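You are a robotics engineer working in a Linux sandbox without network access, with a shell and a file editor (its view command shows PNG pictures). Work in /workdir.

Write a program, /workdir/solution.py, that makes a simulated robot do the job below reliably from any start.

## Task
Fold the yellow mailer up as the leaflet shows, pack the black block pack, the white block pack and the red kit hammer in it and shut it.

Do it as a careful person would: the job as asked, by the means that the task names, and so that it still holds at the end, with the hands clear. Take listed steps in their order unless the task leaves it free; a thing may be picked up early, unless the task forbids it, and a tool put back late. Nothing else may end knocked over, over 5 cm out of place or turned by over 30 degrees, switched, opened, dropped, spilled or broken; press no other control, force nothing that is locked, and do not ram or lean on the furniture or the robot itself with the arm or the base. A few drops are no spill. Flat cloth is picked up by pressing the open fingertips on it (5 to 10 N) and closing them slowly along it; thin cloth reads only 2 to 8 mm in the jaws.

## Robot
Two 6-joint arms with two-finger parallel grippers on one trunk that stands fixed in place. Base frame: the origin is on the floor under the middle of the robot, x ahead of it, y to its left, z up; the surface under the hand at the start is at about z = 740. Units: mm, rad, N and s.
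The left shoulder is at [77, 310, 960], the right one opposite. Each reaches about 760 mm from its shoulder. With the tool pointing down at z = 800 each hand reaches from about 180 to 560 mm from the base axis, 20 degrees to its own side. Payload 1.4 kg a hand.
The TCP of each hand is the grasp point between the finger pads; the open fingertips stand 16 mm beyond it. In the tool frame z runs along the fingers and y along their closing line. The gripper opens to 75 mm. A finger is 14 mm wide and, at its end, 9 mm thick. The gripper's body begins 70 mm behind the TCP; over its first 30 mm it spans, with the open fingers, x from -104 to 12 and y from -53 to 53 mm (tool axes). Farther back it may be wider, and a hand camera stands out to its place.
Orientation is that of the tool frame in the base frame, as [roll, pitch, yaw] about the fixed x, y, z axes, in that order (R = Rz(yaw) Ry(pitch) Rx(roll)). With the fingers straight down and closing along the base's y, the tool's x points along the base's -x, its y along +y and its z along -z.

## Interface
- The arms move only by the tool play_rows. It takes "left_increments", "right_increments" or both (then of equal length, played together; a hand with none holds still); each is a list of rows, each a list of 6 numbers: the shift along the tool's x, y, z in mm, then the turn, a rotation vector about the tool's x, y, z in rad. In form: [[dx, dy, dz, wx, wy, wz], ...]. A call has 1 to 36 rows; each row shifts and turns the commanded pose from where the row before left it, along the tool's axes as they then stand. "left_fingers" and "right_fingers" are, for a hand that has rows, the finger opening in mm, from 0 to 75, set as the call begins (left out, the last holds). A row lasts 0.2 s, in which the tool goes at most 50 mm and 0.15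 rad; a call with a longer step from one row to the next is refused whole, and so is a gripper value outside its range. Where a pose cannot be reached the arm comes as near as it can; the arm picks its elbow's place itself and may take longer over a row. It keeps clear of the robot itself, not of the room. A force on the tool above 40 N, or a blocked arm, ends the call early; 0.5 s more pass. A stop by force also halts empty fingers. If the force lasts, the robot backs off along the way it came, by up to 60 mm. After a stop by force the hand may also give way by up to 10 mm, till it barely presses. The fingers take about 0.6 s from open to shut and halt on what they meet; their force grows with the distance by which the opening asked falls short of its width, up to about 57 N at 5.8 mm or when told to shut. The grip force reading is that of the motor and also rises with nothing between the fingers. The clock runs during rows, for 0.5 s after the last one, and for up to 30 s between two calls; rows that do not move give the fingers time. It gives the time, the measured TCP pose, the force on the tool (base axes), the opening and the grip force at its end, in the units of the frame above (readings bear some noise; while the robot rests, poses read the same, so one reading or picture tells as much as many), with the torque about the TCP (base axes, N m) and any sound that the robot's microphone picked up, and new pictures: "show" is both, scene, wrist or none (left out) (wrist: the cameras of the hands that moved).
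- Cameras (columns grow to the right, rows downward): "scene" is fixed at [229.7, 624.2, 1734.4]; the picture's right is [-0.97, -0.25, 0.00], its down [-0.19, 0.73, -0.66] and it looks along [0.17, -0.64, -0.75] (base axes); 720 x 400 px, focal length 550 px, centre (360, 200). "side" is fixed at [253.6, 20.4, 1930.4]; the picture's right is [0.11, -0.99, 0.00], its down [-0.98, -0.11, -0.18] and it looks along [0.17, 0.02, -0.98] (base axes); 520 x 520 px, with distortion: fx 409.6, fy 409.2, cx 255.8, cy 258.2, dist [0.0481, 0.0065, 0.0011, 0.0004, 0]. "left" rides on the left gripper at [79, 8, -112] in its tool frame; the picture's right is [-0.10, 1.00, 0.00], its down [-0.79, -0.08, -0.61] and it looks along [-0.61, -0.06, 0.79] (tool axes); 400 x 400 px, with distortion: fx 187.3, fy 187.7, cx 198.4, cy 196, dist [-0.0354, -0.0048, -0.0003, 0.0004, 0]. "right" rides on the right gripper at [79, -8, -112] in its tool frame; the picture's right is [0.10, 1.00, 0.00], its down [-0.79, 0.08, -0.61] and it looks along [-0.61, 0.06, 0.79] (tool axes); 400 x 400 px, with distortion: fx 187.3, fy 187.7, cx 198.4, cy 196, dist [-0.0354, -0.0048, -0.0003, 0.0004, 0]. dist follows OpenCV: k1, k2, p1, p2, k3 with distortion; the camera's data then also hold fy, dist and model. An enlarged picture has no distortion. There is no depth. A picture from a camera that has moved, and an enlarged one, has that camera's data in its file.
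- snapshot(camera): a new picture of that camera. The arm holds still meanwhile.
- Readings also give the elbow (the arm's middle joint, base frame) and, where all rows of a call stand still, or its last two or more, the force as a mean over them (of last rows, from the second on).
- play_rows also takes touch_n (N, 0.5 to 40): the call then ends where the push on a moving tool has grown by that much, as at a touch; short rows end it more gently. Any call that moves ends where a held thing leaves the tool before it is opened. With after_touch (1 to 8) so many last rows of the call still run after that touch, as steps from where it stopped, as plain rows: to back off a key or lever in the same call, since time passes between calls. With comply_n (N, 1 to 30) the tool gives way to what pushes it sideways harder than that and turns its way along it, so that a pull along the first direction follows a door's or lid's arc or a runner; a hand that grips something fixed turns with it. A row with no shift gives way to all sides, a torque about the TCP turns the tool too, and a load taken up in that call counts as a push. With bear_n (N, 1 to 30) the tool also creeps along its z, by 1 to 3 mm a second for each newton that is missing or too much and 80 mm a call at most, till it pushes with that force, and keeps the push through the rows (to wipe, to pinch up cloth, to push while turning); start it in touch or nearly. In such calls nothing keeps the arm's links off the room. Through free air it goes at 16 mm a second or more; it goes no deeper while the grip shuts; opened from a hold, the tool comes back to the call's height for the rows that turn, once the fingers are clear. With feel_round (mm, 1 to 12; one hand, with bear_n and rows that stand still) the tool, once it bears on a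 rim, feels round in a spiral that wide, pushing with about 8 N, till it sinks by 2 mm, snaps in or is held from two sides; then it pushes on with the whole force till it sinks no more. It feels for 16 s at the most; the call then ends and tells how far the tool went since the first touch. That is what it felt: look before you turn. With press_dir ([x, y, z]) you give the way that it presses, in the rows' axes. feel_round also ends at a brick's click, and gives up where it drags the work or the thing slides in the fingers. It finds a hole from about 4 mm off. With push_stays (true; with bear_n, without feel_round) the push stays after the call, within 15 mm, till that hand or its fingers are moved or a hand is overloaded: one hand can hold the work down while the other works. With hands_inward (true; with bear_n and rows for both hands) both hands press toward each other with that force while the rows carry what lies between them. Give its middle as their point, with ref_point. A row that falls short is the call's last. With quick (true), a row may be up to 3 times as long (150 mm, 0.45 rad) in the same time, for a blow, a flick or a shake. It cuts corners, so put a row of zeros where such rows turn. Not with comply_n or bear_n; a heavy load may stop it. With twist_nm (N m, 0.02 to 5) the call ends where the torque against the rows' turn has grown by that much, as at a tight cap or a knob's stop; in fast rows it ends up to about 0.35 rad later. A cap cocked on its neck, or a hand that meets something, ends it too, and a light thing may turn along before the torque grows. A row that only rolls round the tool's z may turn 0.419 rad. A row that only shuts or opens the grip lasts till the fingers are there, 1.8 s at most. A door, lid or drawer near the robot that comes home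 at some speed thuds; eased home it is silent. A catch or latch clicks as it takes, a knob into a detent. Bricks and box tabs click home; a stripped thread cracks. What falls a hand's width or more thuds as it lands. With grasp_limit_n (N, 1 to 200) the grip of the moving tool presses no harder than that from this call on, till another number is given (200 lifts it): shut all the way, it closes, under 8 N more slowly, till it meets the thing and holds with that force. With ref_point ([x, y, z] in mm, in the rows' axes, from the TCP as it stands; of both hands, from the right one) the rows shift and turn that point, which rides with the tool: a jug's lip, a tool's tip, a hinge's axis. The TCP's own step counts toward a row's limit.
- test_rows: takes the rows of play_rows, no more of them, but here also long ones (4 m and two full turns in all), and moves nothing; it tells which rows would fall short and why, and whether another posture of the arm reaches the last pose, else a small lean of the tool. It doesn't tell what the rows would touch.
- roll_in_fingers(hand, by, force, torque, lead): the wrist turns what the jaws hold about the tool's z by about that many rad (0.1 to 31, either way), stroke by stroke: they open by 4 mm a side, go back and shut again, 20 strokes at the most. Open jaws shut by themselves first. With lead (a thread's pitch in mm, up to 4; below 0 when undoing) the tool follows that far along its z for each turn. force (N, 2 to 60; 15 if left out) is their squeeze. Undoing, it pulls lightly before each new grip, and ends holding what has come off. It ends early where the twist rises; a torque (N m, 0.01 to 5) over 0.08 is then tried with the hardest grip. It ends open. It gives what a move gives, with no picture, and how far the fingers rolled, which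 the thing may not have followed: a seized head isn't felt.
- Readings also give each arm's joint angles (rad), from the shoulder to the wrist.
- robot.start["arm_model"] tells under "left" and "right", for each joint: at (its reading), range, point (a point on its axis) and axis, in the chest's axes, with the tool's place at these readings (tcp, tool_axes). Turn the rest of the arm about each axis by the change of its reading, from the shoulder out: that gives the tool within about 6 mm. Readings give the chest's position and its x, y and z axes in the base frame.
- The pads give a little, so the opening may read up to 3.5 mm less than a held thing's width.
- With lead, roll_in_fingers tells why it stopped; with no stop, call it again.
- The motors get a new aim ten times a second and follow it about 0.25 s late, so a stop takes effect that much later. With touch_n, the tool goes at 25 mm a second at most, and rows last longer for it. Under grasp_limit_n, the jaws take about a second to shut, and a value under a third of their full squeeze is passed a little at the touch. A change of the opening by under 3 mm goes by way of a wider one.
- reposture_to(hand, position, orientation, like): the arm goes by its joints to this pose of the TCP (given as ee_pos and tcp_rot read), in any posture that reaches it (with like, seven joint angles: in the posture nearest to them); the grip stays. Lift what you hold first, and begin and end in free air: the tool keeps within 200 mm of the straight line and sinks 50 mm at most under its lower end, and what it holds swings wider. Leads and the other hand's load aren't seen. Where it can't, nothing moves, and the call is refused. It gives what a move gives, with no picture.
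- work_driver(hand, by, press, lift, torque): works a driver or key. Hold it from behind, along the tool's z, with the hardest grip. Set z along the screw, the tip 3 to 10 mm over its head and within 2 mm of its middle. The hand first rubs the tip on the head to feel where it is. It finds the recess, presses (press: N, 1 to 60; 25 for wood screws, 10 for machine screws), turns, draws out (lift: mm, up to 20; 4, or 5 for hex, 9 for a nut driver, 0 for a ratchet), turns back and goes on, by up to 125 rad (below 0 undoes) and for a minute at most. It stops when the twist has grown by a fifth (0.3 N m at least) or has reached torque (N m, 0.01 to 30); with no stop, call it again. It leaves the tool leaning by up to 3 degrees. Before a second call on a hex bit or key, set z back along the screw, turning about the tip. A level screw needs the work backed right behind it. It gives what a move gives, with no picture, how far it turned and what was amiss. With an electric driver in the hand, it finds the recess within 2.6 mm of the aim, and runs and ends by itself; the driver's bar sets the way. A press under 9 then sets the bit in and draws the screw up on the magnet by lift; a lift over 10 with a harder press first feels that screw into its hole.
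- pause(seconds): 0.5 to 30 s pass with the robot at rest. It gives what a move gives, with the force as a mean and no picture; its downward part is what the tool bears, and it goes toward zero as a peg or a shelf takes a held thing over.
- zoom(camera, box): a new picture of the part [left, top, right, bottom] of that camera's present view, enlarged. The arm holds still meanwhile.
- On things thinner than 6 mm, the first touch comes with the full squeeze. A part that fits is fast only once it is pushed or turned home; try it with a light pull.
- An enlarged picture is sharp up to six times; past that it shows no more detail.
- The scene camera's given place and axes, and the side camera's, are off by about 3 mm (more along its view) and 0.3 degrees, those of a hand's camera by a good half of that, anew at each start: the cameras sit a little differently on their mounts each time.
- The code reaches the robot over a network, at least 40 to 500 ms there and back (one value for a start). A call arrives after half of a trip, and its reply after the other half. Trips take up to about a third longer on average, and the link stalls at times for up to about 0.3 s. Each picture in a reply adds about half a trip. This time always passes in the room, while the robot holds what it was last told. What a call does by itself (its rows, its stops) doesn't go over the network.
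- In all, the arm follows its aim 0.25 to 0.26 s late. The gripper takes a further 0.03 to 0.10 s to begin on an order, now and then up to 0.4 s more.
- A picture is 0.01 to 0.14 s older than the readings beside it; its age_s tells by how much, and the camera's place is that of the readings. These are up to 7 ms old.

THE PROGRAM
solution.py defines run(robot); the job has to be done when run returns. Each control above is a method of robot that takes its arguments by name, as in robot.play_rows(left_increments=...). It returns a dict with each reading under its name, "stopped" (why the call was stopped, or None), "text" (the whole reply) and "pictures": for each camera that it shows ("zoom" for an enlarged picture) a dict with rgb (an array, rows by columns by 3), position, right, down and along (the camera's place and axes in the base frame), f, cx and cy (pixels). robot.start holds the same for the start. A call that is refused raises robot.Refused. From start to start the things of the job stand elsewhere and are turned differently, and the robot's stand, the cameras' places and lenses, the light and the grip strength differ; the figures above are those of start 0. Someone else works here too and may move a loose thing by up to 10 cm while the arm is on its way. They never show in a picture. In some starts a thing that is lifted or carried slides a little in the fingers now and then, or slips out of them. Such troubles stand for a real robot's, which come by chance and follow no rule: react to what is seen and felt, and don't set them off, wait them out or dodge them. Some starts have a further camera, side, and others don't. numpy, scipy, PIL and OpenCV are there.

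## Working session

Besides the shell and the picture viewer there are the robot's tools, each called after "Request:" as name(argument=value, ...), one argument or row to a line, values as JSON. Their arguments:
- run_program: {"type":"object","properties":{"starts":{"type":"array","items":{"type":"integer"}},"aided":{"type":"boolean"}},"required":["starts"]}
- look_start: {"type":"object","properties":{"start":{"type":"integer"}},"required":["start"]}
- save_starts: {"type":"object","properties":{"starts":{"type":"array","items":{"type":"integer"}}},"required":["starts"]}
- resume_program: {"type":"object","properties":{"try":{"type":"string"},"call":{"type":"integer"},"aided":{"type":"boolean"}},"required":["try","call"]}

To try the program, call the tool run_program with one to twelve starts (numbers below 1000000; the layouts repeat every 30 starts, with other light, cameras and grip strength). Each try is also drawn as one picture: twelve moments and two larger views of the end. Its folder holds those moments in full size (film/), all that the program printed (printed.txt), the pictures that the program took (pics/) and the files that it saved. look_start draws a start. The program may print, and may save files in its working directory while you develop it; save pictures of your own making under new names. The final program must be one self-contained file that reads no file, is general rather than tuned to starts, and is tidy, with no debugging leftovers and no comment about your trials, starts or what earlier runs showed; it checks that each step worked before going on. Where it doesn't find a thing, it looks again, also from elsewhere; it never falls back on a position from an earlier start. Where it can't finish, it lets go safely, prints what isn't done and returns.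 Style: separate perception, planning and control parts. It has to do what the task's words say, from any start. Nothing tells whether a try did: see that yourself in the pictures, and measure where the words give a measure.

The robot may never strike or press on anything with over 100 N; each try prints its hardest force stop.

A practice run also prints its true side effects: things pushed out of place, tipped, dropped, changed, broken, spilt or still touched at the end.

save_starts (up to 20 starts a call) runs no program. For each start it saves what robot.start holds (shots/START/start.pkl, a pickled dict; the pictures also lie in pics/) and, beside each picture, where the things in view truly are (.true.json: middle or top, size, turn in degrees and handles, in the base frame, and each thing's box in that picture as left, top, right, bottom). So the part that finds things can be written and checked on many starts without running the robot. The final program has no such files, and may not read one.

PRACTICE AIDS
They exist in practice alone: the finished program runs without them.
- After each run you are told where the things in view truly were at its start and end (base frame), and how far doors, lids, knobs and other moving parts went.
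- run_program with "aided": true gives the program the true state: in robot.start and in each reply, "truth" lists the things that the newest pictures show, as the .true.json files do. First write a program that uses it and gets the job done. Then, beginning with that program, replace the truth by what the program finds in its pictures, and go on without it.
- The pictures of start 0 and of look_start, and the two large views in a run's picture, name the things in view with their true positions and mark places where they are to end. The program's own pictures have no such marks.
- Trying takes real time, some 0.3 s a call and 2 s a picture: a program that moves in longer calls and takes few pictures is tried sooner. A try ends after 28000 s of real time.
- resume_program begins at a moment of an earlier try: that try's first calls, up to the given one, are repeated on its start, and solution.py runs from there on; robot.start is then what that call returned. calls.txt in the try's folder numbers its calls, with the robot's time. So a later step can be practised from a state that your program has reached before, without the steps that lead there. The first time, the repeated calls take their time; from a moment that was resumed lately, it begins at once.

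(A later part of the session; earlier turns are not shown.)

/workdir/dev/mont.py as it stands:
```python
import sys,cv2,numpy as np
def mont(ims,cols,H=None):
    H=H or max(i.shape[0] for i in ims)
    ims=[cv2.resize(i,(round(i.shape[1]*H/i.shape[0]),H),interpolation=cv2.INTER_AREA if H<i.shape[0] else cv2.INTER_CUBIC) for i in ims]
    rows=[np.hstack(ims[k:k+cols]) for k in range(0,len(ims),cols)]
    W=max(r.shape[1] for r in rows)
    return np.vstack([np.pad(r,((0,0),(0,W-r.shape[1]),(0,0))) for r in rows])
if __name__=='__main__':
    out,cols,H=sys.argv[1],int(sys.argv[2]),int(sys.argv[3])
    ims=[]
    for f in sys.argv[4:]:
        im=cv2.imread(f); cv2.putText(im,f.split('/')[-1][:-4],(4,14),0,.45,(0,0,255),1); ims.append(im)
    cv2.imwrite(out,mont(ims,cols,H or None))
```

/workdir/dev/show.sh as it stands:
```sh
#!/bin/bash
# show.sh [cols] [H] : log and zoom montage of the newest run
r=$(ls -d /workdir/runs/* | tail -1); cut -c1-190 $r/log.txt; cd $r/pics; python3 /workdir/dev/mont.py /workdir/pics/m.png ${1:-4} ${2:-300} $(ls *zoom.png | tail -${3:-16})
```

Request:
resume_program(
  try="008_start0",
  call=28,
  aided=true,
)

```text
start 0: the program ran to its end; ended at 168 s after 30 calls; force stops 0; side effects: kitbox back is still touched; picture: runs/012_start0/film.png
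truly, at the start (base frame, mm): yellow mailer middle [382.0, -214.0, 741.0], turned -98.0 degrees; black block pack middle [414.0, 159.0, 756.0], turned -121.0 degrees; yellow mailer inside top [386.0, -214.0, 743.0], turned -98.0 degrees; white block pack middle [490.0, 122.0, 756.0], turned -118.0 degrees; red kit hammer middle [605.0, 65.0, 756.0], turned -26.0 degrees; black two-by-six brick middle [374.0, 441.0, 746.0], turned -91.0 degrees; black two-by-six brick middle [324.0, 438.0, 746.0], turned 92.0 degrees; yellow two-by-two brick middle [423.0, 453.0, 746.0], turned 95.0 degrees; white base plate middle [380.0, 579.0, 742.0], turned -88.0 degrees; black two-by-four brick middle [426.0, 395.0, 746.0], turned 86.0 degrees; yellow mailer front wall middle [282.0, -200.0, 741.0], turned to 0.0 degrees (shut 90.0, open 0.0); black two-by-four brick middle [374.0, 364.0, 746.0], turned 88.0 degrees; black two-by-four brick middle [324.0, 362.0, 746.0], turned -90.0 degrees; yellow mailer left front ear middle [302.0, -66.0, 741.0], turned to -0.0 degrees (shut 90.0, open 0.0); yellow mailer left outer wall middle [403.0, -71.0, 741.0], turned to 0.0 degrees (shut 90.0, open 0.0); black two-by-four brick middle [420.0, 329.0, 746.0], turned -88.0 degrees
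truly, at the end (base frame, mm): yellow mailer middle [383.0, -213.0, 742.0], turned -98.0 degrees; black block pack middle [414.0, 159.0, 756.0], turned -121.0 degrees; yellow mailer inside top [387.0, -214.0, 743.0], turned -98.0 degrees; white block pack middle [490.0, 122.0, 756.0], turned -118.0 degrees; red kit hammer middle [605.0, 65.0, 756.0], turned -26.0 degrees; yellow mailer left back ear middle [502.0, -94.0, 742.0], turned to 0.0 degrees (shut 90.0, open 0.0); yellow mailer right back ear middle [463.0, -361.0, 744.0], turned to 4.0 degrees (shut 90.0, open 0.0); yellow mailer left outer wall middle [403.0, -71.0, 742.0], turned to 0.0 degrees (shut 90.0, open 0.0); yellow mailer back wall middle [484.0, -228.0, 741.0], turned to 0.0 degrees (shut 90.0, open 0.0); yellow mailer right outer wall middle [362.0, -356.0, 742.0], turned to -0.0 degrees (shut 90.0, open 0.0); yellow mailer right wall top middle [357.0, -394.0, 742.0], turned to 0.0 degrees (shut 90.0, open 0.0); yellow mailer left lid wing middle [602.0, -120.0, 742.0], turned to 0.1 degrees (shut 90.0, open 0.0); yellow mailer left wall top middle [409.0, -32.0, 742.0], turned to -0.0 degrees (shut 90.0, open 0.0); yellow mailer right lid wing middle [567.0, -365.0, 742.0], turned to 0.0 degrees (shut 90.0, open 0.0); yellow mailer right inner wall middle [351.0, -432.0, 742.0], turned to 0.0 degrees (shut 90.0, open 0.0); yellow mailer left inner wall middle [414.0, 5.0, 742.0], turned to -0.0 degrees (shut 90.0, open 0.0)
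truly, parts that move: yellow mailer front wall turns from 90 (shut) to 0 (open) degrees: 0 at the start, 0 to 0 on the way, 0 at the end; yellow mailer left front ear turns from 90 (shut) to 0 (open) degrees: -0 at the start, -0 to -0 on the way, 0 at the end; yellow mailer left outer wall turns from 90 (shut) to 0 (open) degrees: 0 at the start, 0 to 0 on the way, 0 at the end; yellow mailer right inner wall turns from 90 (shut) to 0 (open) degrees: 0 at the start, 0 to 0 on the way, 0 at the end; yellow mailer right wall top turns from 90 (shut) to 0 (open) degrees: 0 at the start, 0 to 0 on the way, 0 at the end; yellow mailer right outer wall turns from 90 (shut) to 0 (open) degrees: 0 at the start, 0 to 0 on the way, -0 at the end; yellow mailer right front ear turns from 90 (shut) to 0 (open) degrees: -0 at the start, -0 to -0 on the way, 0 at the end; yellow mailer right back ear turns from 90 (shut) to 0 (open) degrees: 0 at the start, 0 to 11.4 on the way, 4 at the end
saved e45 at call 39
```

```bash
cd /workdir; dev/show.sh 4 260
```

```text
29 press l at [92.1 93.2  3. ] err [-2.9  3.2 -1. ] push [ 0.5 -0.2 -8.8] w 0.0  | [[383, -214, 742], -98, 0] 
30  r at [  97.7 -175.8   15.8] err [ 2.7 -1.8  3.8] push [ 0.  -0.2 -1.6] w 75.1  | [[383, -214, 742], -98, 0] 
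31 down r at [  97.4 -174.1    4.9] err [ 2.4 -0.1  1.9] push [ 0.2 -0.2 -1.7] w 75.1  | [[383, -214, 742], -98, 0] 
32 in r at [  95.7 -165.9    1.9] err [ 0.7  1.6 -1.1] push [ 0.4  5.1 -0.6] w 75.1  | [[383, -214, 742], -98, 0] 
33 arc15 r at [  96.1 -164.5   14.9] err [ 1.1  0.9 -4. ] push [0.1 5.4 1.4] w 75.1  | [[383, -213, 742], -98, 0] rbe=11
34 arc30 r at [  94.7 -132.4   26.8] err [-0.3 26.9 -6.9] push [0.1 0.9 0.8] w 75.1  | [[383, -213, 742], -98, 0] rbe=4
35 arc45 r at [  91.6 -123.5   35.3] err [ -3.4  26.  -11.2] push [0.2 0.2 1.7] w 75.1  | [[383, -213, 742], -98, 0] rbe=4
38 free r at [  96.7 -177.4   42.8] err [1.7 2.6 2.8] push [-0.1 -0.5 -1.2] w 75.1  | [[383, -213, 742], -98, 0] rbe=4
[[383, -213, 742], -98, 0] rbe=4
40 again r at [  95.3 -152.     8.4] err [ 0.3 15.2  0.3] push [ 0.1  0.2 -1. ] w 75.1  | [[383, -213, 742], -98, 0] rbe=3
41 arc r at [  94.4 -123.7   47.9] err [-0.6 13.1 -7.5] push [0.2 0.  1. ] w 75.1  | [[383, -213, 742], -98, 0] rbe=3
42 90 r at [  95.1 -108.8   42.3] err [0.1 0.2 2.3] push [ 0.3 -0.3 -1.1] w 75.1  | [[383, -213, 742], -98, 0] rbe=3
45 free r at [  91.8 -178.6   37.2] err [-3.2  1.4 -2.8] push [ 0.3 -0.1  1. ] w 75.1  | [[383, -213, 742], -98, 0] rbe=3
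[[383, -213, 742], -98, 0] rbe=4
47 120 r at [ 97.  -86.9  41. ] err [2.  1.1 1. ] push [ 0.2 -0.4 -0.6] w 75.1  | [[383, -213, 742], -98, 0] rbe=4
48 free r at [  97.  -178.    40.2] err [2.  2.  0.2] push [ 0.3 -0.3 -0.6] w 75.1  | [[383, -213, 742], -98, 0] rbe=4
[[383, -213, 742], -98, 0] rbe=4
50 150 r at [ 95.4 -64.   29.2] err [0.4 1.  4.2] push [ 0.4 -0.4 -1.9] w 75.1  | [[383, -213, 742], -98, 0] rbe=4
51 free r at [  95.8 -176.1   38.8] err [ 0.8  3.9 -1.2] push [ 0.3 -0.4 -0.1] w 75.1  | [[383, -213, 742], -98, 0] rbe=4
[[383, -213, 742], -98, 0] rbe=4
53 180 r at [ 97.9 -60.3  11.7] err [2.9 1.7 3.7] push [ 0.2 -0.3 -1.8] w 75.1  | [[383, -213, 742], -98, 0] rbe=4
54 free r at [  94.3 -176.5   37.5] err [-0.7  3.5 -2.5] push [ 0.3 -0.1  0.5] w 75.1  | [[383, -213, 742], -98, 0] rbe=4
[[383, -213, 742], -98, 0] rbe=4
[[383, -213, 742], -98, 0] rbe=4
```

View /workdir/pics/m.png

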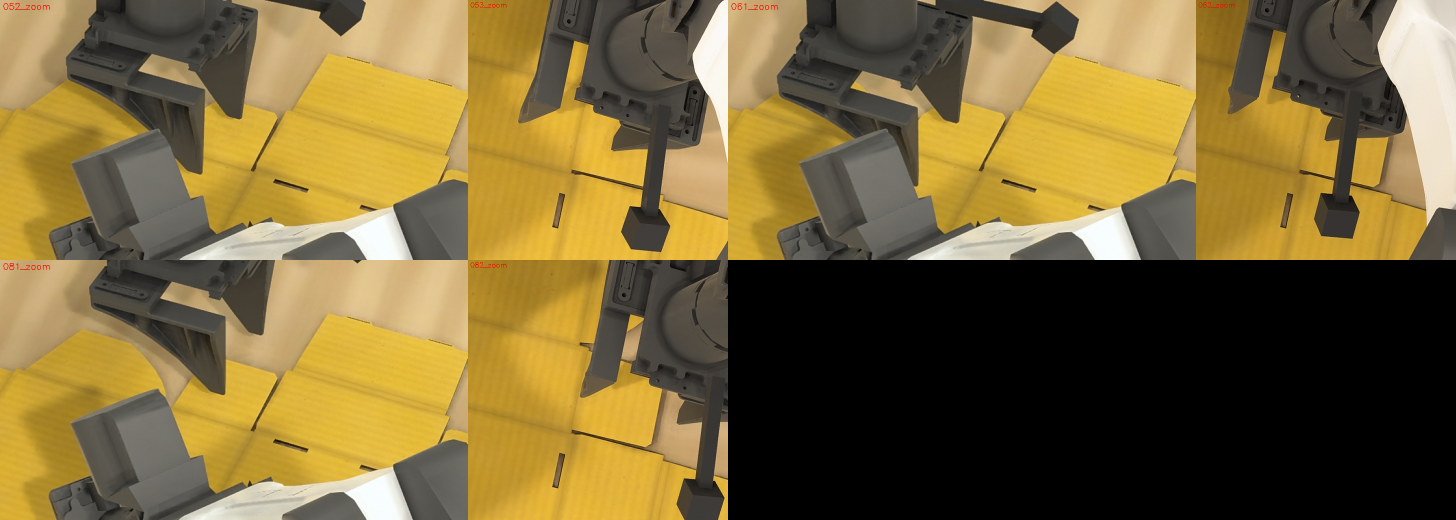

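```bash
cd /workdir; ls; ls dev runs; wc -l dev/*.py
```

```text
dev
pics
runs
shots
solution.py
start0
dev:
__pycache__
base0.py
calib1.pkl
calib1.py
calib2.py
calib3.py
cam.py
geo.py
mk.sh
mont.py
p0_geometry.py
show.sh
x_exp.py

runs:
002_start0
003_start0
004_start0
004_start10
004_start6
005_start0
006_start0
007_start0
008_start0
009_start0
010_start0
011_start0
012_start0
   26 dev/base0.py
   32 dev/calib1.py
   24 dev/calib2.py
   23 dev/calib3.py
   23 dev/cam.py
   74 dev/geo.py
   13 dev/mont.py
  224 dev/p0_geometry.py
   96 dev/x_exp.py
  535 total
```

```bash
cd /workdir; cat dev/p0_geometry.py; cat dev/x_exp.py; cat dev/mk.sh dev/show.sh
```

```text
import cv2
import numpy as np
from scipy.ndimage import map_coordinates
from scipy.optimize import least_squares
from scipy.spatial.transform import Rotation

# ---------------------------------------------------------------- geometry

HANDS = ("left", "right")
SIGN = {"left": 1, "right": -1}
DOWN = np.diag([-1.0, 1.0, -1.0])
UP = np.array([0.0, 0.0, 1.0])


def unit(v):
    v = np.asarray(v, float)
    return v / np.linalg.norm(v)


def turn(axis, degrees):
    """Rotation matrix about an axis."""
    return cv2.Rodrigues(unit(axis) * np.radians(degrees))[0]


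def rot_x(degrees):
    return turn((1, 0, 0), degrees)


def rot_y(degrees):
    return turn((0, 1, 0), degrees)


def rot_z(degrees):
    return turn((0, 0, 1), degrees)


def rotvec(matrix):
    return Rotation.from_matrix(matrix[:3, :3]).as_rotvec()


def frame(rotation=np.eye(3), origin=(0, 0, 0)):
    pose = np.eye(4)
    pose[:3, :3] = rotation
    pose[:3, 3] = origin
    return pose


def inverse(pose):
    return frame(pose[:3, :3].T, -pose[:3, :3].T @ pose[:3, 3])


def apply(pose, points):
    return np.asarray(points, float) @ pose[:3, :3].T + pose[:3, 3]


def hinge(point, axis, degrees):
    """Rigid turn about a line."""
    rotation = turn(axis, degrees)
    return frame(rotation, np.asarray(point, float) - rotation @ point)


def nudge(values):
    """Small pose change from a shift (mm) and a rotation vector (degrees)."""
    return frame(cv2.Rodrigues(np.radians(np.array(values[3:6], float)))[0], values[:3])


def blend(a, b, share):
    step = cv2.Rodrigues(rotvec(a[:3, :3].T @ b[:3, :3]) * share)[0]
    return frame(a[:3, :3] @ step, a[:3, 3] + share * (b[:3, 3] - a[:3, 3]))


def gap(a, b):
    """Distance (mm) and angle (degrees) between two poses."""
    cosine = (np.trace(a[:3, :3].T @ b[:3, :3]) - 1) / 2
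    return np.linalg.norm(a[:3, 3] - b[:3, 3]), np.degrees(np.arccos(np.clip(cosine, -1, 1)))


def heading(pose):
    return np.degrees(np.arctan2(pose[1, 0], pose[0, 0]))


def wrap(degrees):
    return (degrees + 180) % 360 - 180


# ---------------------------------------------------------------- arm model

JOINT_POINTS = np.array([[60, 0, -41], [80, 0, 0], [80, 0, 264], [325, 0, 324], [364.5, 0, 250], [325, 0, 214.7]])
JOINT_AXES = np.array([[0, 0, 1], [0, 1, 0], [0, 1, 0], [0, 1, 0], [1, 0, 0], [0, 0, 1]], float)
JOINT_LOW = np.array([-148, -88, -88, -178, -88, -118.0])
JOINT_HIGH = np.array([148, 118, 85, -2, 88, 118.0])
JOINT_STIFFNESS = np.array([80, 80, 80, 10, 10, 10.0])
TIP = frame(origin=(0, 0, 16))
TIP_AT_REST = frame(DOWN, (281, 0, 83.7)) @ TIP


def read_joints(reply, hand):
    """Joint angles in degrees, counted alike for both arms from the model's rest posture."""
    angles = np.degrees(reply[hand + "_joint angles"])[[0, 1, 3, 4, 5, 6]] - [0, 0, 90, 90, 90, 0]
    return angles * [-SIGN[hand], 1, 1, 1, SIGN[hand], SIGN[hand]]


def read_tip(reply, hand):
    """Pose of the fingertips' middle as the motors give it."""
    rotation = Rotation.from_euler("xyz", reply[hand + "_tcp_rot"]).as_matrix()
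    return frame(rotation, reply[hand + "_ee_pos"]) @ TIP


def link_frames(hand, joints):
    pose, frames = frame(origin=(0, 300 * SIGN[hand], 960)), []
    for point, axis, angle in zip(JOINT_POINTS, JOINT_AXES, joints):
        pose = pose @ hinge(point, axis, angle)
        frames.append(pose)
    return frames


def forward(hand, joints):
    return link_frames(hand, joints)[-1] @ TIP_AT_REST


def lever_arms(hand, joints, at=(0, 0, 0)):
    """Jacobian (m per rad) of a point given in the fingertips' frame."""
    frames = link_frames(hand, joints)
    point = apply(frames[-1] @ TIP_AT_REST, at)
    columns = [np.cross(f[:3, :3] @ axis, point - apply(f, p)) for f, p, axis in zip(frames, JOINT_POINTS, JOINT_AXES)]
    return np.array(columns).T / 1000


def solve_joints(hand, tip):
    """Closed-form joint angles for a fingertip pose, and by how many mm the arm has reach to spare."""
    wrist = apply(tip, (-44, 0, -182.3)) - (60, 300 * SIGN[hand], 960)
    base = np.degrees(np.arctan2(wrist[1], wrist[0]))
    r = rot_z(-base) @ tip[:3, :3] @ DOWN
    pitch = np.arctan2(r[0, 2], r[2, 2])
    yaw = -np.arcsin(np.clip(r[1, 2], -1, 1))
    roll = np.arctan2(r[1, 0], r[1, 1])
    out = np.hypot(wrist[0], wrist[1]) - 20 + 74 * np.sin(pitch)
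    up = wrist[2] + 74 * np.cos(pitch)
    upper, lower, span = 264.0, np.hypot(245, 60), np.hypot(out, up)
    bend = np.arccos(np.clip((span ** 2 - upper ** 2 - lower ** 2) / (2 * upper * lower), -1, 1))
    shoulder = np.arctan2(out, up) - np.arctan2(lower * np.sin(bend), upper + lower * np.cos(bend))
    elbow = bend - np.arctan2(245, 60)
    joints = np.degrees([np.radians(base), shoulder, elbow, pitch - shoulder - elbow, yaw, roll])
    return joints, upper + lower - span


def reach_margin(hand, tip):
    """Room left to the nearest joint limit (degrees) or to the stretched arm (mm)."""
    joints, spare = solve_joints(hand, tip)
    return min(spare, np.min(joints - JOINT_LOW), np.min(JOINT_HIGH - joints))


class ArmErrors:
    """Where the fingertips truly are for given motor angles: joint offsets and a shift of the base."""

    def __init__(self, hand):
        self.hand = hand
        self.values = np.zeros(15)

    def true_tip(self, joints, values=None):
        values = self.values if values is None else values
        return frame(origin=values[6:9]) @ forward(self.hand, joints + values[:6])

    def true_camera(self, joints, mount, values=None):
        values = self.values if values is None else values
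        return self.true_tip(joints, values) @ nudge(values[9:15]) @ mount

    def motor_joints(self, tip, push=None, at=(0, 0, 0)):
        """The joint angles to command so that the fingertips truly come to `tip` and push with `push` (N)."""
        joints, _ = solve_joints(self.hand, frame(origin=-self.values[6:9]) @ tip)
        if push is not None:
            joints = joints + np.degrees(lever_arms(self.hand, joints, at).T @ push / JOINT_STIFFNESS)
        return joints - self.values[:6]

    def fit(self, views):
        """views: (joints, camera mount on the hand, camera pose measured against the blank)."""
        prior = np.r_[np.full(6, 2.5), np.full(3, 10.0), np.full(3, 1.2), np.full(3, 0.2)]

        def residuals(values):
            rows = []
            for joints, mount, seen in views:
                error = inverse(self.true_camera(joints, mount, values) @ inverse(mount)) @ seen @ inverse(mount)
                rows += [*error[:3, 3], *(4 * np.degrees(rotvec(error)))]
            return np.r_[rows, values / prior]

        fit = least_squares(residuals, self.values, loss="soft_l1", f_scale=2.0)
        self.values = fit.x
        return np.linalg.norm(fit.fun[:-15].reshape(-1, 6)[:, :3], axis=1)


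def _chain(a, b, count, radius):
    return [(*p, radius) for p in np.linspace(a, b, count)]


ARM_BALLS = {
    1: np.array(_chain((80, 0, 40), (80, 0, 264), 5, 45)),
    2: np.array(_chain((110, 0, 315), (325, 0, 324), 7, 40)),
    3: np.array(_chain((365, 0, 250), (405, 0, 250), 2, 36) + [(365, 0, 295, 34)]),
}
BODY_BALLS = np.array(
    _chain((-44, 0, -112), (-44, 0, -190), 4, 32)
    + [(x, y, -85, 16) for x in (-88, -60, -32, -4) for y in (-32, 0, 32)]
    + _chain((10, 0, -135), (65, 0, -135), 4, 9) + [(88, 0, -134, 19), (-86, 0, -108, 20)])
FINGER_BALLS = np.array(
    [(-3, 4, -2, 4.5), (3, 4, -2, 4.5), (-13, 5, -13, 5), (2, 5, -13, 5), (-23, 6, -24, 6), (-10, 6, -24, 6),
     (2, 6, -24, 6), (-35, 9, -39, 9), (-17, 9, -39, 9), (0, 9, -39, 9), (-52, 12, -59, 12), (-28, 12, -58, 12),
     (-2, 12, -58, 12), (-72, 13, -71, 12), (-90, 13, -75, 12), (-45, 14, -76, 14), (-4, 14, -76, 14)], float)


def hand_balls(opening):
    """Spheres (x, y, z, radius) that cover a gripper, in the fingertips' frame."""
    finger = FINGER_BALLS + (0, opening / 2, 0, 0)
    return np.vstack([finger, finger * (1, -1, 1, 1), BODY_BALLS])


def arm_balls(hand, joints, opening):
    frames = link_frames(hand, joints)
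    parts = [(frames[-1] @ TIP_AT_REST, hand_balls(opening))] + [(frames[i], b) for i, b in ARM_BALLS.items()]
    return np.vstack([np.c_[apply(pose, balls[:, :3]), balls[:, 3]] for pose, balls in parts])


def ball_gap(a, b):
    return (np.linalg.norm(a[:, None, :3] - b[None, :, :3], axis=2) - a[:, None, 3] - b[None, :, 3]).min()

# ---------------------------------------------------------------- dev harness
import pickle,sys,os
sys.path.insert(0,'/workdir/dev')
import geo
np.set_printoptions(precision=1,suppress=True,linewidth=200)
LOG=open('log.txt','w')
def log(*a): print(*a,file=LOG,flush=True)
def aim(az,tilt,roll=0): return rot_z(az)@rot_y(-tilt)@rot_z(roll)@DOWN
def axes(z,x):
    z=unit(z); y=unit(np.cross(z,x)); return np.array([np.cross(y,z),y,z]).T
class Dev:
    def __init__(s,robot):
        s.robot=robot; s.r=robot.start; s.n=0; s.push={h:np.zeros(3) for h in HANDS}; s.at={h:np.zeros(3) for h in HANDS}
        s.cmd={h:read_tip(s.r,h) for h in HANDS}; s.err={h:ArmErrors(h) for h in HANDS}; s.goal={h:s.cmd[h].copy() for h in HANDS}
    def save(s,name):
        pickle.dump({k:v for k,v in s.__dict__.items() if k not in('robot','err')}|{'ev':{h:s.err[h].values for h in HANDS}},open(name+'.pkl','wb')); print('saved',name,'at call',s.n)
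    def load(s,path):
        d=pickle.load(open('/workdir/runs/'+path+'.pkl','rb')); s.__dict__.update(d)
        for h in HANDS: s.err[h].values=d['ev'][h]
    def call(s,name,**k):
        s.n+=1; r=getattr(s.robot,name)(**k)
        if 'time' in r:
            s.r=r
            for l in r['text'].split('\n'):
                if not l.startswith(('time:','left_','right_','chest ','left joints allow','right joints allow')): log('   TEXT',l)
        if 'truth' in r: s.truth={t['name']:t for t in r['truth']}
        return r
    def tip(s,h): return s.err[h].true_tip(read_joints(s.r,h))
    def angles(s):
        m=s.truth.get('yellow mailer')
        return (str([m['centre'],m['yaw'],m['tilt']]).replace('.0','') if m else '')+' '+' '.join(''.join(w[0] for w in n.split()[2:])+'=%d'%t['now'] for n,t in s.truth.items() if 'now' in t and abs(t['now'])>=1)
    def move(s,step=30,rot=6,note='',**k):
        paths={h:k.pop(h) for h in HANDS if h in k}; seq={}
        for h,P in paths.items():
            P=P if isinstance(P,list) else [P]; L=[]; a=s.goal[h]; fa=s.push[h]; F=[]
            for b in P:
                b,fb=b if isinstance(b,tuple) else (b,(0,0,0)); fb=s.M[:3,:3]@fb
                b=s.M@b; d,g=gap(a,b); n=int(max(1,np.ceil(d/step),np.ceil(g/rot),np.ceil(np.linalg.norm(fb-fa)/1.5)))
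                L+=[blend(a,b,(i+1)/n) for i in range(n)]; F+=[fa+(fb-fa)*(i+1)/n for i in range(n)]; a=b; fa=fb
            s.push[h]=fa
            mg=min(reach_margin(h,T) for T in L)
            if mg<2: log('   MARGIN',note,h,round(mg),solve_joints(h,min(L,key=lambda T:reach_margin(h,T)))[0])
            s.goal[h]=a; seq[h]=[forward(h,s.err[h].motor_joints(T,f,s.at[h])) for T,f in zip(L,F)]
        n=max(map(len,seq.values()))
        wd={h:k.get(h+'_fingers',s.r[h+'_width']) for h in HANDS}; gp=[]
        for i in range(n):
            B=[arm_balls(h,solve_joints(h,seq[h][min(i,len(seq[h])-1)] if h in seq else s.cmd[h])[0],wd[h]) for h in HANDS]
            B2=[B[j] if h in seq else arm_balls(h,read_joints(s.r,h),wd[h]) for j,h in enumerate(HANDS)]
            gp.append(min(ball_gap(*B),ball_gap(*B2)))
        if min(gp)<25: log('   ARMGAP',note,round(min(gp)))
        for i in range(0,n,36):
            kk=dict(k)
            for h,L in seq.items():
                L=L+[L[-1]]*(n-len(L)); rows=[]
                for T in L[i:i+36]:
                    d=TIP@inverse(s.cmd[h])@T@inverse(TIP); rows.append([float(x) for x in (*d[:3,3],*rotvec(d))]); s.cmd[h]=T
                kk[h+'_increments']=rows
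            s.call('play_rows',**kk)
        for h in paths:
            t=apply(inverse(s.M)@s.tip(h),s.at[h]); g=apply(inverse(s.M)@s.goal[h],s.at[h]); q=read_joints(s.r,h); tq=np.radians(solve_joints(h,s.cmd[h])[0]-q)*JOINT_STIFFNESS; W=1/np.array([.5,.5,.5,.06,.06,.06]); fe=np.linalg.lstsq(lever_arms(h,q,s.at[h]).T*W[:,None],tq*W,rcond=None)[0]
            log(s.n,note,h[0],'at',t,'err',t-g,'push',fe@s.M[:3,:3],'w',s.r[h+'_width'],s.r['stopped'] or '','|',s.angles())
        return s.r
    def zoom(s,cam,p,size):
        c=s.robot.start['pictures'].get(cam) if False else s.cams[cam]
        q=apply(inverse(geo.camT(c)),apply(s.M,p)); uv=geo.pix(c,q); r=size/2*c['f']/q[2]; H,W=c['rgb'].shape[:2]; rx=r*W/H
        return s.call('zoom',camera=cam,box=[int(max(0,uv[0]-rx)),int(max(0,uv[1]-r)),int(min(W,uv[0]+rx)),int(min(H,uv[1]+r))])['pictures']['zoom']
    def look(s,p=(0,0,30),size=330):
        for cam in('scene','side'): s.zoom(cam,p,size)
    def calibrate(s):
        s.cams={c:s.r['pictures'][c] for c in('scene','side')}
        t=[t for t in s.r['truth'] if t['name']=='yellow mailer'][0]; s.M=frame(rot_z(t['yaw']+90),[*t['centre'][:2],740])
        sm={}
        for h in('right','left'):
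            b=np.array([60,300*SIGN[h]]); views=[]; shots=[]
            for (u,v,z,tilt,side,roll) in [(90,0,150,10,0,0),(70,60,120,25,20,50),(70,-60,120,25,-20,-50),(100,0,100,35,0,0),(40,-50,130,10,20,-60),(40,50,130,10,-20,60)]:
                p=apply(s.M,(u,v+(60 if h=='left' else 0),z)); d=p[:2]-b; az=np.degrees(np.arctan2(d[1],d[0]))
                while True:
                    T=frame(rot_z(az)@rot_y(-tilt)@rot_x(side)@rot_z(roll)@DOWN,p)
                    if reach_margin(h,T)>15 or tilt>60: break
                    tilt+=3
                s.move(**{h:inverse(s.M)@T}); c=s.call('snapshot',camera=h)['pictures'][h]; shots.append((s.r,c))
            mx=np.max([c['rgb'].max(2) for r,c in shots],0); mask=cv2.dilate((mx<110).astype(np.uint8),np.ones((9,9)))>0
            for r,c in shots:
                c['self']=mask; T0=inverse(geo.camT(c))@s.M; best=None; P,N=geo.outline(); Mk=cv2.GaussianBlur(geo.ymask(c['rgb']).astype(np.float32),(0,0),2)
                for a in range(-9,10):
                  for bb in range(-9,10):
                   for g in (-3,0,3):
                    T=frame(rot_x(a)@rot_y(bb)@rot_z(g))@T0
                    i=geo.pix(c,apply(T,P-N*5));o=geo.pix(c,apply(T,P+N*5))
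                    sc=(map_coordinates(Mk,i.T[::-1],order=1,mode='nearest')-map_coordinates(Mk,o.T[::-1],order=1,mode='nearest')).sum()
                    if best is None or sc>best[0]: best=(sc,T)
                T,res,ok,uv=geo.edgefit(c,best[1],(12,8,6,4,3,2,2))
                views.append((read_joints(r,h),inverse(read_tip(r,h))@geo.camT(c),s.M@inverse(T)))
            print(h,s.err[h].fit(views),s.err[h].values)
            s.goal[h]=s.err[h].true_tip(solve_joints(h,s.cmd[h])[0])
            s.move(**{h:inverse(s.M)@frame(aim(-20*-SIGN[h]*0,10),[330,-450 if h=='right' else 200,960])})
#!/bin/bash
cd /workdir; cat dev/p0_geometry.py dev/x_exp.py - > solution.py
#!/bin/bash
# show.sh [cols] [H] : log and zoom montage of the newest run
r=$(ls -d /workdir/runs/* | tail -1); cut -c1-190 $r/log.txt; cd $r/pics; python3 /workdir/dev/mont.py /workdir/pics/m.png ${1:-4} ${2:-300} $(ls *zoom.png | tail -${3:-16})
```

```bash
cd /workdir; cat dev/geo.py dev/cam.py dev/mont.py; tail -40 solution.py; ls start0/pics shots/0 shots/0/pics
```

```text
import numpy as np, cv2
from scipy.spatial.transform import Rotation as Rot
from scipy.optimize import least_squares
from scipy.ndimage import map_coordinates
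np.set_printoptions(precision=2,suppress=True,linewidth=200)
DOWN=np.diag([-1.,1,-1])
def Rz(a): return Rot.from_euler('z',a,degrees=True).as_matrix()
def Ry(a): return Rot.from_euler('y',a,degrees=True).as_matrix()
def Rx(a): return Rot.from_euler('x',a,degrees=True).as_matrix()
def TT(R=np.eye(3),p=(0,0,0)):
    T=np.eye(4);T[:3,:3]=R;T[:3,3]=p;return T
def inv(T): return TT(T[:3,:3].T,-T[:3,:3].T@T[:3,3])
def ap(T,P): return np.asarray(P)@T[:3,:3].T+T[:3,3]
def about(p,a,ang):
    R=Rot.from_rotvec(np.array(a,float)*ang).as_matrix(); return TT(R,np.array(p)-R@p)
SIDE={'left':1,'right':-1}
JP=np.array([[60,0,-41],[80,0,0],[80,0,264],[325,0,324],[364.5,0,250],[325,0,214.7]],float)
JA=np.array([[0,0,1],[0,1,0],[0,1,0],[0,1,0],[1,0,0],[0,0,1]],float)
def joints(r,h):
    q=np.array(r[h+'_joint angles'])[[0,1,3,4,5,6]]-np.array([0,0,1,1,1,0])*np.pi/2; s=SIDE[h]
    return q*[-s,1,1,1,s,s]
def chain(h,q):
    T=TT(p=[0,300*SIDE[h],960]); out=[]
    for i in range(6): T=T@about(JP[i],JA[i],q[i]); out.append(T)
    return out
def fk(h,q): return chain(h,q)[-1]@TT(DOWN,[281,0,83.7])
def tool(r,h): return TT(Rot.from_euler('xyz',r[h+'_tcp_rot']).as_matrix(),r[h+'_ee_pos'])
def camT(c): 
    R=np.array([c['right'],c['down'],c['along']]).T; u,_,v=np.linalg.svd(R); return TT(u@v,c['position'])
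def pix(c,Q):
    x,y=Q[...,0]/Q[...,2],Q[...,1]/Q[...,2]
    if 'dist' in c:
        k1,k2,p1,p2,k3=c['dist']; r=np.minimum(x*x+y*y,3); g=1+k1*r+k2*r*r+k3*r**3
        x,y=x*g+2*p1*x*y+p2*(r+2*x*x),y*g+p1*(r+2*y*y)+2*p2*x*y
    return np.stack([c['f']*x+c['cx'],c.get('fy',c['f'])*y+c['cy']],-1)
HALF=[(-137.7,11),(-137.7,106),(-135.5,106),(-133,143),(-119.5,167.5),(-74,167.5),(-69.7,163.5),None,(-68.2,168),(-68.2,180.2),(-64,180.2),(-61,255.3),(-48,255.3),None,(-22,255.3),(22,255.3),None,(48,255.3),(61,255.3),(64,180.2),(68.2,180.2),(68.2,168),None,(69.7,163.5),(74,167.5),(119.5,167.5),(133,143),(135.3,110),None,(142,104),(144.5,113),(152.5,128),(171,145),(194.5,159),(239,159),(260,98),(267.3,98),None,(268,92.7),(310,92.7),(319,91),(326,86),(330.7,79),(332.5,70),(332.5,0)]
def outline(step=5):
    P=[];N=[]
    segs=[(a,b) for a,b in zip(HALF,HALF[1:]) if a and b]
    for s in (-1,1):
        o=[(21,99.7),(49,99.7),(49,104.3),(21,104.3)]
        q=[(s*u,v) for u,v in o][::s]
        segs+=[(q[0],q[1]),(q[2],q[3]),(q[1],q[2]),(q[3],q[0])]
    for a,b in segs:
        a=np.array(a,float);b=np.array(b,float);L=np.linalg.norm(b-a);n=max(1,int(L/step));d=(b-a)/L
        for t in (np.arange(n)+.5)/n:
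            for s in(1,-1):
                p=a+t*(b-a); P.append([p[0],s*p[1],2.8]); N.append([-d[1],s*d[0],0])
    return np.array(P),np.array(N)
def yellow(rgb):
    f=rgb.astype(np.float32); return (f[...,0]+f[...,1])/2-f[...,2]
def ymask(rgb):
    f=cv2.GaussianBlur(rgb.astype(np.float32),(0,0),.7); return (f[...,2]<.5*f[...,1])&(f[...,0]>60)&(f[...,1]>.62*f[...,0])&(f[...,1]<f[...,0])
def delta(x): return TT(Rot.from_rotvec(x[3:6]).as_matrix(),x[:3])
def edgefit(c,T,ranges=(25,14,8,4,3,2)):
    """T: mailer->camera"""
    P,N=outline(); Y=cv2.GaussianBlur(yellow(c['rgb']),(0,0),.7); H,W=Y.shape; Mk=ymask(c['rgb']).astype(np.float32); G=c['rgb'].astype(np.float32).max(2)
    for rg in ranges:
        Q=ap(T,P); uv=pix(c,Q); n=pix(c,ap(T,P+N*.5))-uv; t=pix(c,ap(T,P+np.cross(N,[0,0,1])*.5))-uv
        t/=np.linalg.norm(t,axis=1)[:,None]; m=np.stack([-t[:,1],t[:,0]],1); m*=np.sign((m*n).sum(1))[:,None]
        ok=(Q[:,2]>30)&(uv[:,0]>3)&(uv[:,0]<W-4)&(uv[:,1]>3)&(uv[:,1]<H-4)
        if 'self' in c: ok[ok]&=~c['self'][uv[ok,1].astype(int),uv[ok,0].astype(int)]
        s=np.arange(-rg,rg+.01,.25); S=uv[:,None]+s[None,:,None]*m[:,None]
        def at(I,o): return map_coordinates(I,[S[...,1]+o*m[:,None,1],S[...,0]+o*m[:,None,0]],order=1,mode='nearest')
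        g=(at(Y,-.75)-at(Y,.75))*at(Mk,-2)
        if 'self' in c: g*=1-at(c['self'].astype(np.float32),0)
        k=(g*np.exp(-.5*(s/rg)**2)).argmax(1); i=np.arange(len(k)); ok&=g[i,k]>14
        for _ in range(6):
            k=np.clip(k,1,len(s)-2); k=k+(g[i,k+1]>g[i,k])*1-(g[i,k-1]>g[i,k])*1
        k=np.clip(k,1,len(s)-2); w=np.maximum(g-.6*g[i,k][:,None],0)*(abs(s[None]-s[k][:,None])<1.6)
        e=uv+m*((w*s).sum(1)/(w.sum(1)+1e-9))[:,None]
        f=lambda x:((pix(c,ap(T@delta(x*[1,1,1,.01,.01,.01]),P[ok]))-e[ok])*m[ok]).sum(1)
        r=least_squares(f,np.zeros(6),loss='cauchy',f_scale=max(.3,rg/8)); T=T@delta(r.x*[1,1,1,.01,.01,.01])
    return T,r.fun,ok,uv
import numpy as np,cv2,json
def load(p):
    d=json.load(open(p+'.json')); d={k:(np.array(v) if isinstance(v,list) else v) for k,v in d.items()}
    d['rgb']=cv2.imread(p+'.png')[:,:,::-1]; return d
def proj(c,P):
    Q=(np.asarray(P,float)-c['position'])@np.array([c['right'],c['down'],c['along']]).T
    x,y=Q[...,0]/Q[...,2],Q[...,1]/Q[...,2]
    if 'dist' in c:
        k1,k2,p1,p2,k3=c['dist']; r=x*x+y*y; g=1+k1*r+k2*r*r+k3*r**3
        x,y=x*g+2*p1*x*y+p2*(r+2*x*x),y*g+p1*(r+2*y*y)+2*p2*x*y
    return np.stack([c['f']*x+c['cx'],c.get('fy',c['f'])*y+c['cy']],-1)
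def rect(c,O,ex,ey,xr,yr,s):
    xs=np.arange(xr[0],xr[1],1/s); ys=np.arange(yr[0],yr[1],1/s)
    X,Y=np.meshgrid(xs,ys); P=np.array(O)+X[...,None]*np.array(ex)+Y[...,None]*np.array(ey)
    uv=proj(c,P).astype(np.float32)
    return cv2.remap(np.ascontiguousarray(c['rgb'][:,:,::-1]),uv[...,0],uv[...,1],cv2.INTER_CUBIC)
def grid(im,xr,yr,s,d=20):
    im=im.copy(); o=im.copy()
    for x in range(int(np.ceil(xr[0]/d))*d,xr[1],d):
        cv2.line(o,(int((x-xr[0])*s),0),(int((x-xr[0])*s),im.shape[0]),(255,0,0),1); cv2.putText(im,str(x),(int((x-xr[0])*s)+2,12),0,.4,(0,0,0),1);cv2.putText(o,str(x),(int((x-xr[0])*s)+2,12),0,.4,(0,0,0),1)
    for y in range(int(np.ceil(yr[0]/d))*d,yr[1],d):
        cv2.line(o,(0,int((y-yr[0])*s)),(im.shape[1],int((y-yr[0])*s)),(255,0,0),1); cv2.putText(im,str(y),(2,int((y-yr[0])*s)-2),0,.4,(0,0,0),1);cv2.putText(o,str(y),(2,int((y-yr[0])*s)-2),0,.4,(0,0,0),1)
    return cv2.addWeighted(im,.75,o,.25,0)
import sys,cv2,numpy as np
def mont(ims,cols,H=None):
    H=H or max(i.shape[0] for i in ims)
    ims=[cv2.resize(i,(round(i.shape[1]*H/i.shape[0]),H),interpolation=cv2.INTER_AREA if H<i.shape[0] else cv2.INTER_CUBIC) for i in ims]
    rows=[np.hstack(ims[k:k+cols]) for k in range(0,len(ims),cols)]
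    W=max(r.shape[1] for r in rows)
    return np.vstack([np.pad(r,((0,0),(0,W-r.shape[1]),(0,0))) for r in rows])
if __name__=='__main__':
    out,cols,H=sys.argv[1],int(sys.argv[2]),int(sys.argv[3])
    ims=[]
    for f in sys.argv[4:]:
        im=cv2.imread(f); cv2.putText(im,f.split('/')[-1][:-4],(4,14),0,.45,(0,0,255),1); ims.append(im)
    cv2.imwrite(out,mont(ims,cols,H or None))
                views.append((read_joints(r,h),inverse(read_tip(r,h))@geo.camT(c),s.M@inverse(T)))
            print(h,s.err[h].fit(views),s.err[h].values)
            s.goal[h]=s.err[h].true_tip(solve_joints(h,s.cmd[h])[0])
            s.move(**{h:inverse(s.M)@frame(aim(-20*-SIGN[h]*0,10),[330,-450 if h=='right' else 200,960])})
def run(robot):
    d=Dev(robot); d.load('008_start0/held')
    RL=aim(-45,40,0); RL2=aim(-40,45,0)
    d.move(left=[frame(RL,(0,42,5)),frame(RL,(0,42,40)),frame(RL2,(95,90,30)),frame(RL2,(95,90,4)),(frame(RL2,(95,90,4)),(0,0,-8))],step=8,note='press')
    d.at['right']=np.array([0,-37.5,0])
    RR=rot_x(3)@DOWN
    def P(v,z,R=RR): return frame(R,(95,v,z))@frame(origin=(0,37.5,0))
    d.move(right=[P(-200,120),P(-180,30),P(-174,12)],right_fingers=75)
    d.move(right=[P(-174,3),(P(-174,3),(0,0,-.7))],step=4,note='down')
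    f=6
    d.move(right=[(P(-167.5,3),(0,f,-.7))]*2,step=3,note='in')
    def arc(a0,a1,low,f,up=1.2):
        W=[]
        for a in np.linspace(a0,a1,max(2,int((a1-a0)/5)+1)):
            c,s=np.cos(np.radians(a)),np.sin(np.radians(a)); W.append((P(-106-61.5*c,61.5*s+3-low),(0,f*c+s,-f*s*.8+up)))
        return W
    for a in (15,30,45):
        d.move(right=arc(a-15,a,0,f),step=4,note='arc%d'%a)
    d.look((95,-110,40),200)
    d.move(right=[P(-152,46),P(-180,40)],note='free',step=10); d.call('pause',seconds=3); log(d.angles())
    d.save('e45')
    a0=d.truth['yellow mailer right back ear']['now']; z0=61.5*np.sin(np.radians(a0))
    low=max(0,z0-4)
    d.move(right=[P(-180,z0+3-low)]+arc(a0,a0+1,low,3,0),step=5,note='again')
    d.move(right=arc(a0,60,low,3,.5),step=5,note='arc')
    d.move(right=[P(-109,40)],step=5,note='90')
    d.look((95,-110,40),200)
    d.move(right=[P(-180,40)],note='free',step=10); d.call('pause',seconds=3); log(d.angles())
    d.move(right=[P(-150,15),P(-110,40),P(-88,40)],step=6,note='120')
    d.move(right=[P(-180,40)],note='free',step=10); d.call('pause',seconds=3); log(d.angles())
    d.move(right=[P(-110,40),P(-88,40),P(-65,25)],step=6,note='150')
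    d.move(right=[P(-88,40),P(-180,40)],note='free',step=10); d.call('pause',seconds=3); log(d.angles())
    d.move(right=[P(-110,40),P(-88,40),P(-65,25),P(-62,8)],step=6,note='180')
    d.move(right=[P(-65,25),P(-88,40),P(-180,40)],note='free',step=10); d.call('pause',seconds=3); log(d.angles())
    d.call('pause',seconds=20); log(d.angles())
    d.look((95,-110,40),200)
shots/0:
pics
start.pkl

shots/0/pics:
000_left.json
000_left.png
000_left.true.json
000_right.json
000_right.png
000_right.true.json
000_scene.json
000_scene.png
000_scene.true.json
000_side.json
000_side.png
000_side.true.json

start0/pics:
000_left.json
000_left.png
000_right.json
000_right.png
000_scene.json
000_scene.png
000_side.json
000_side.png
```

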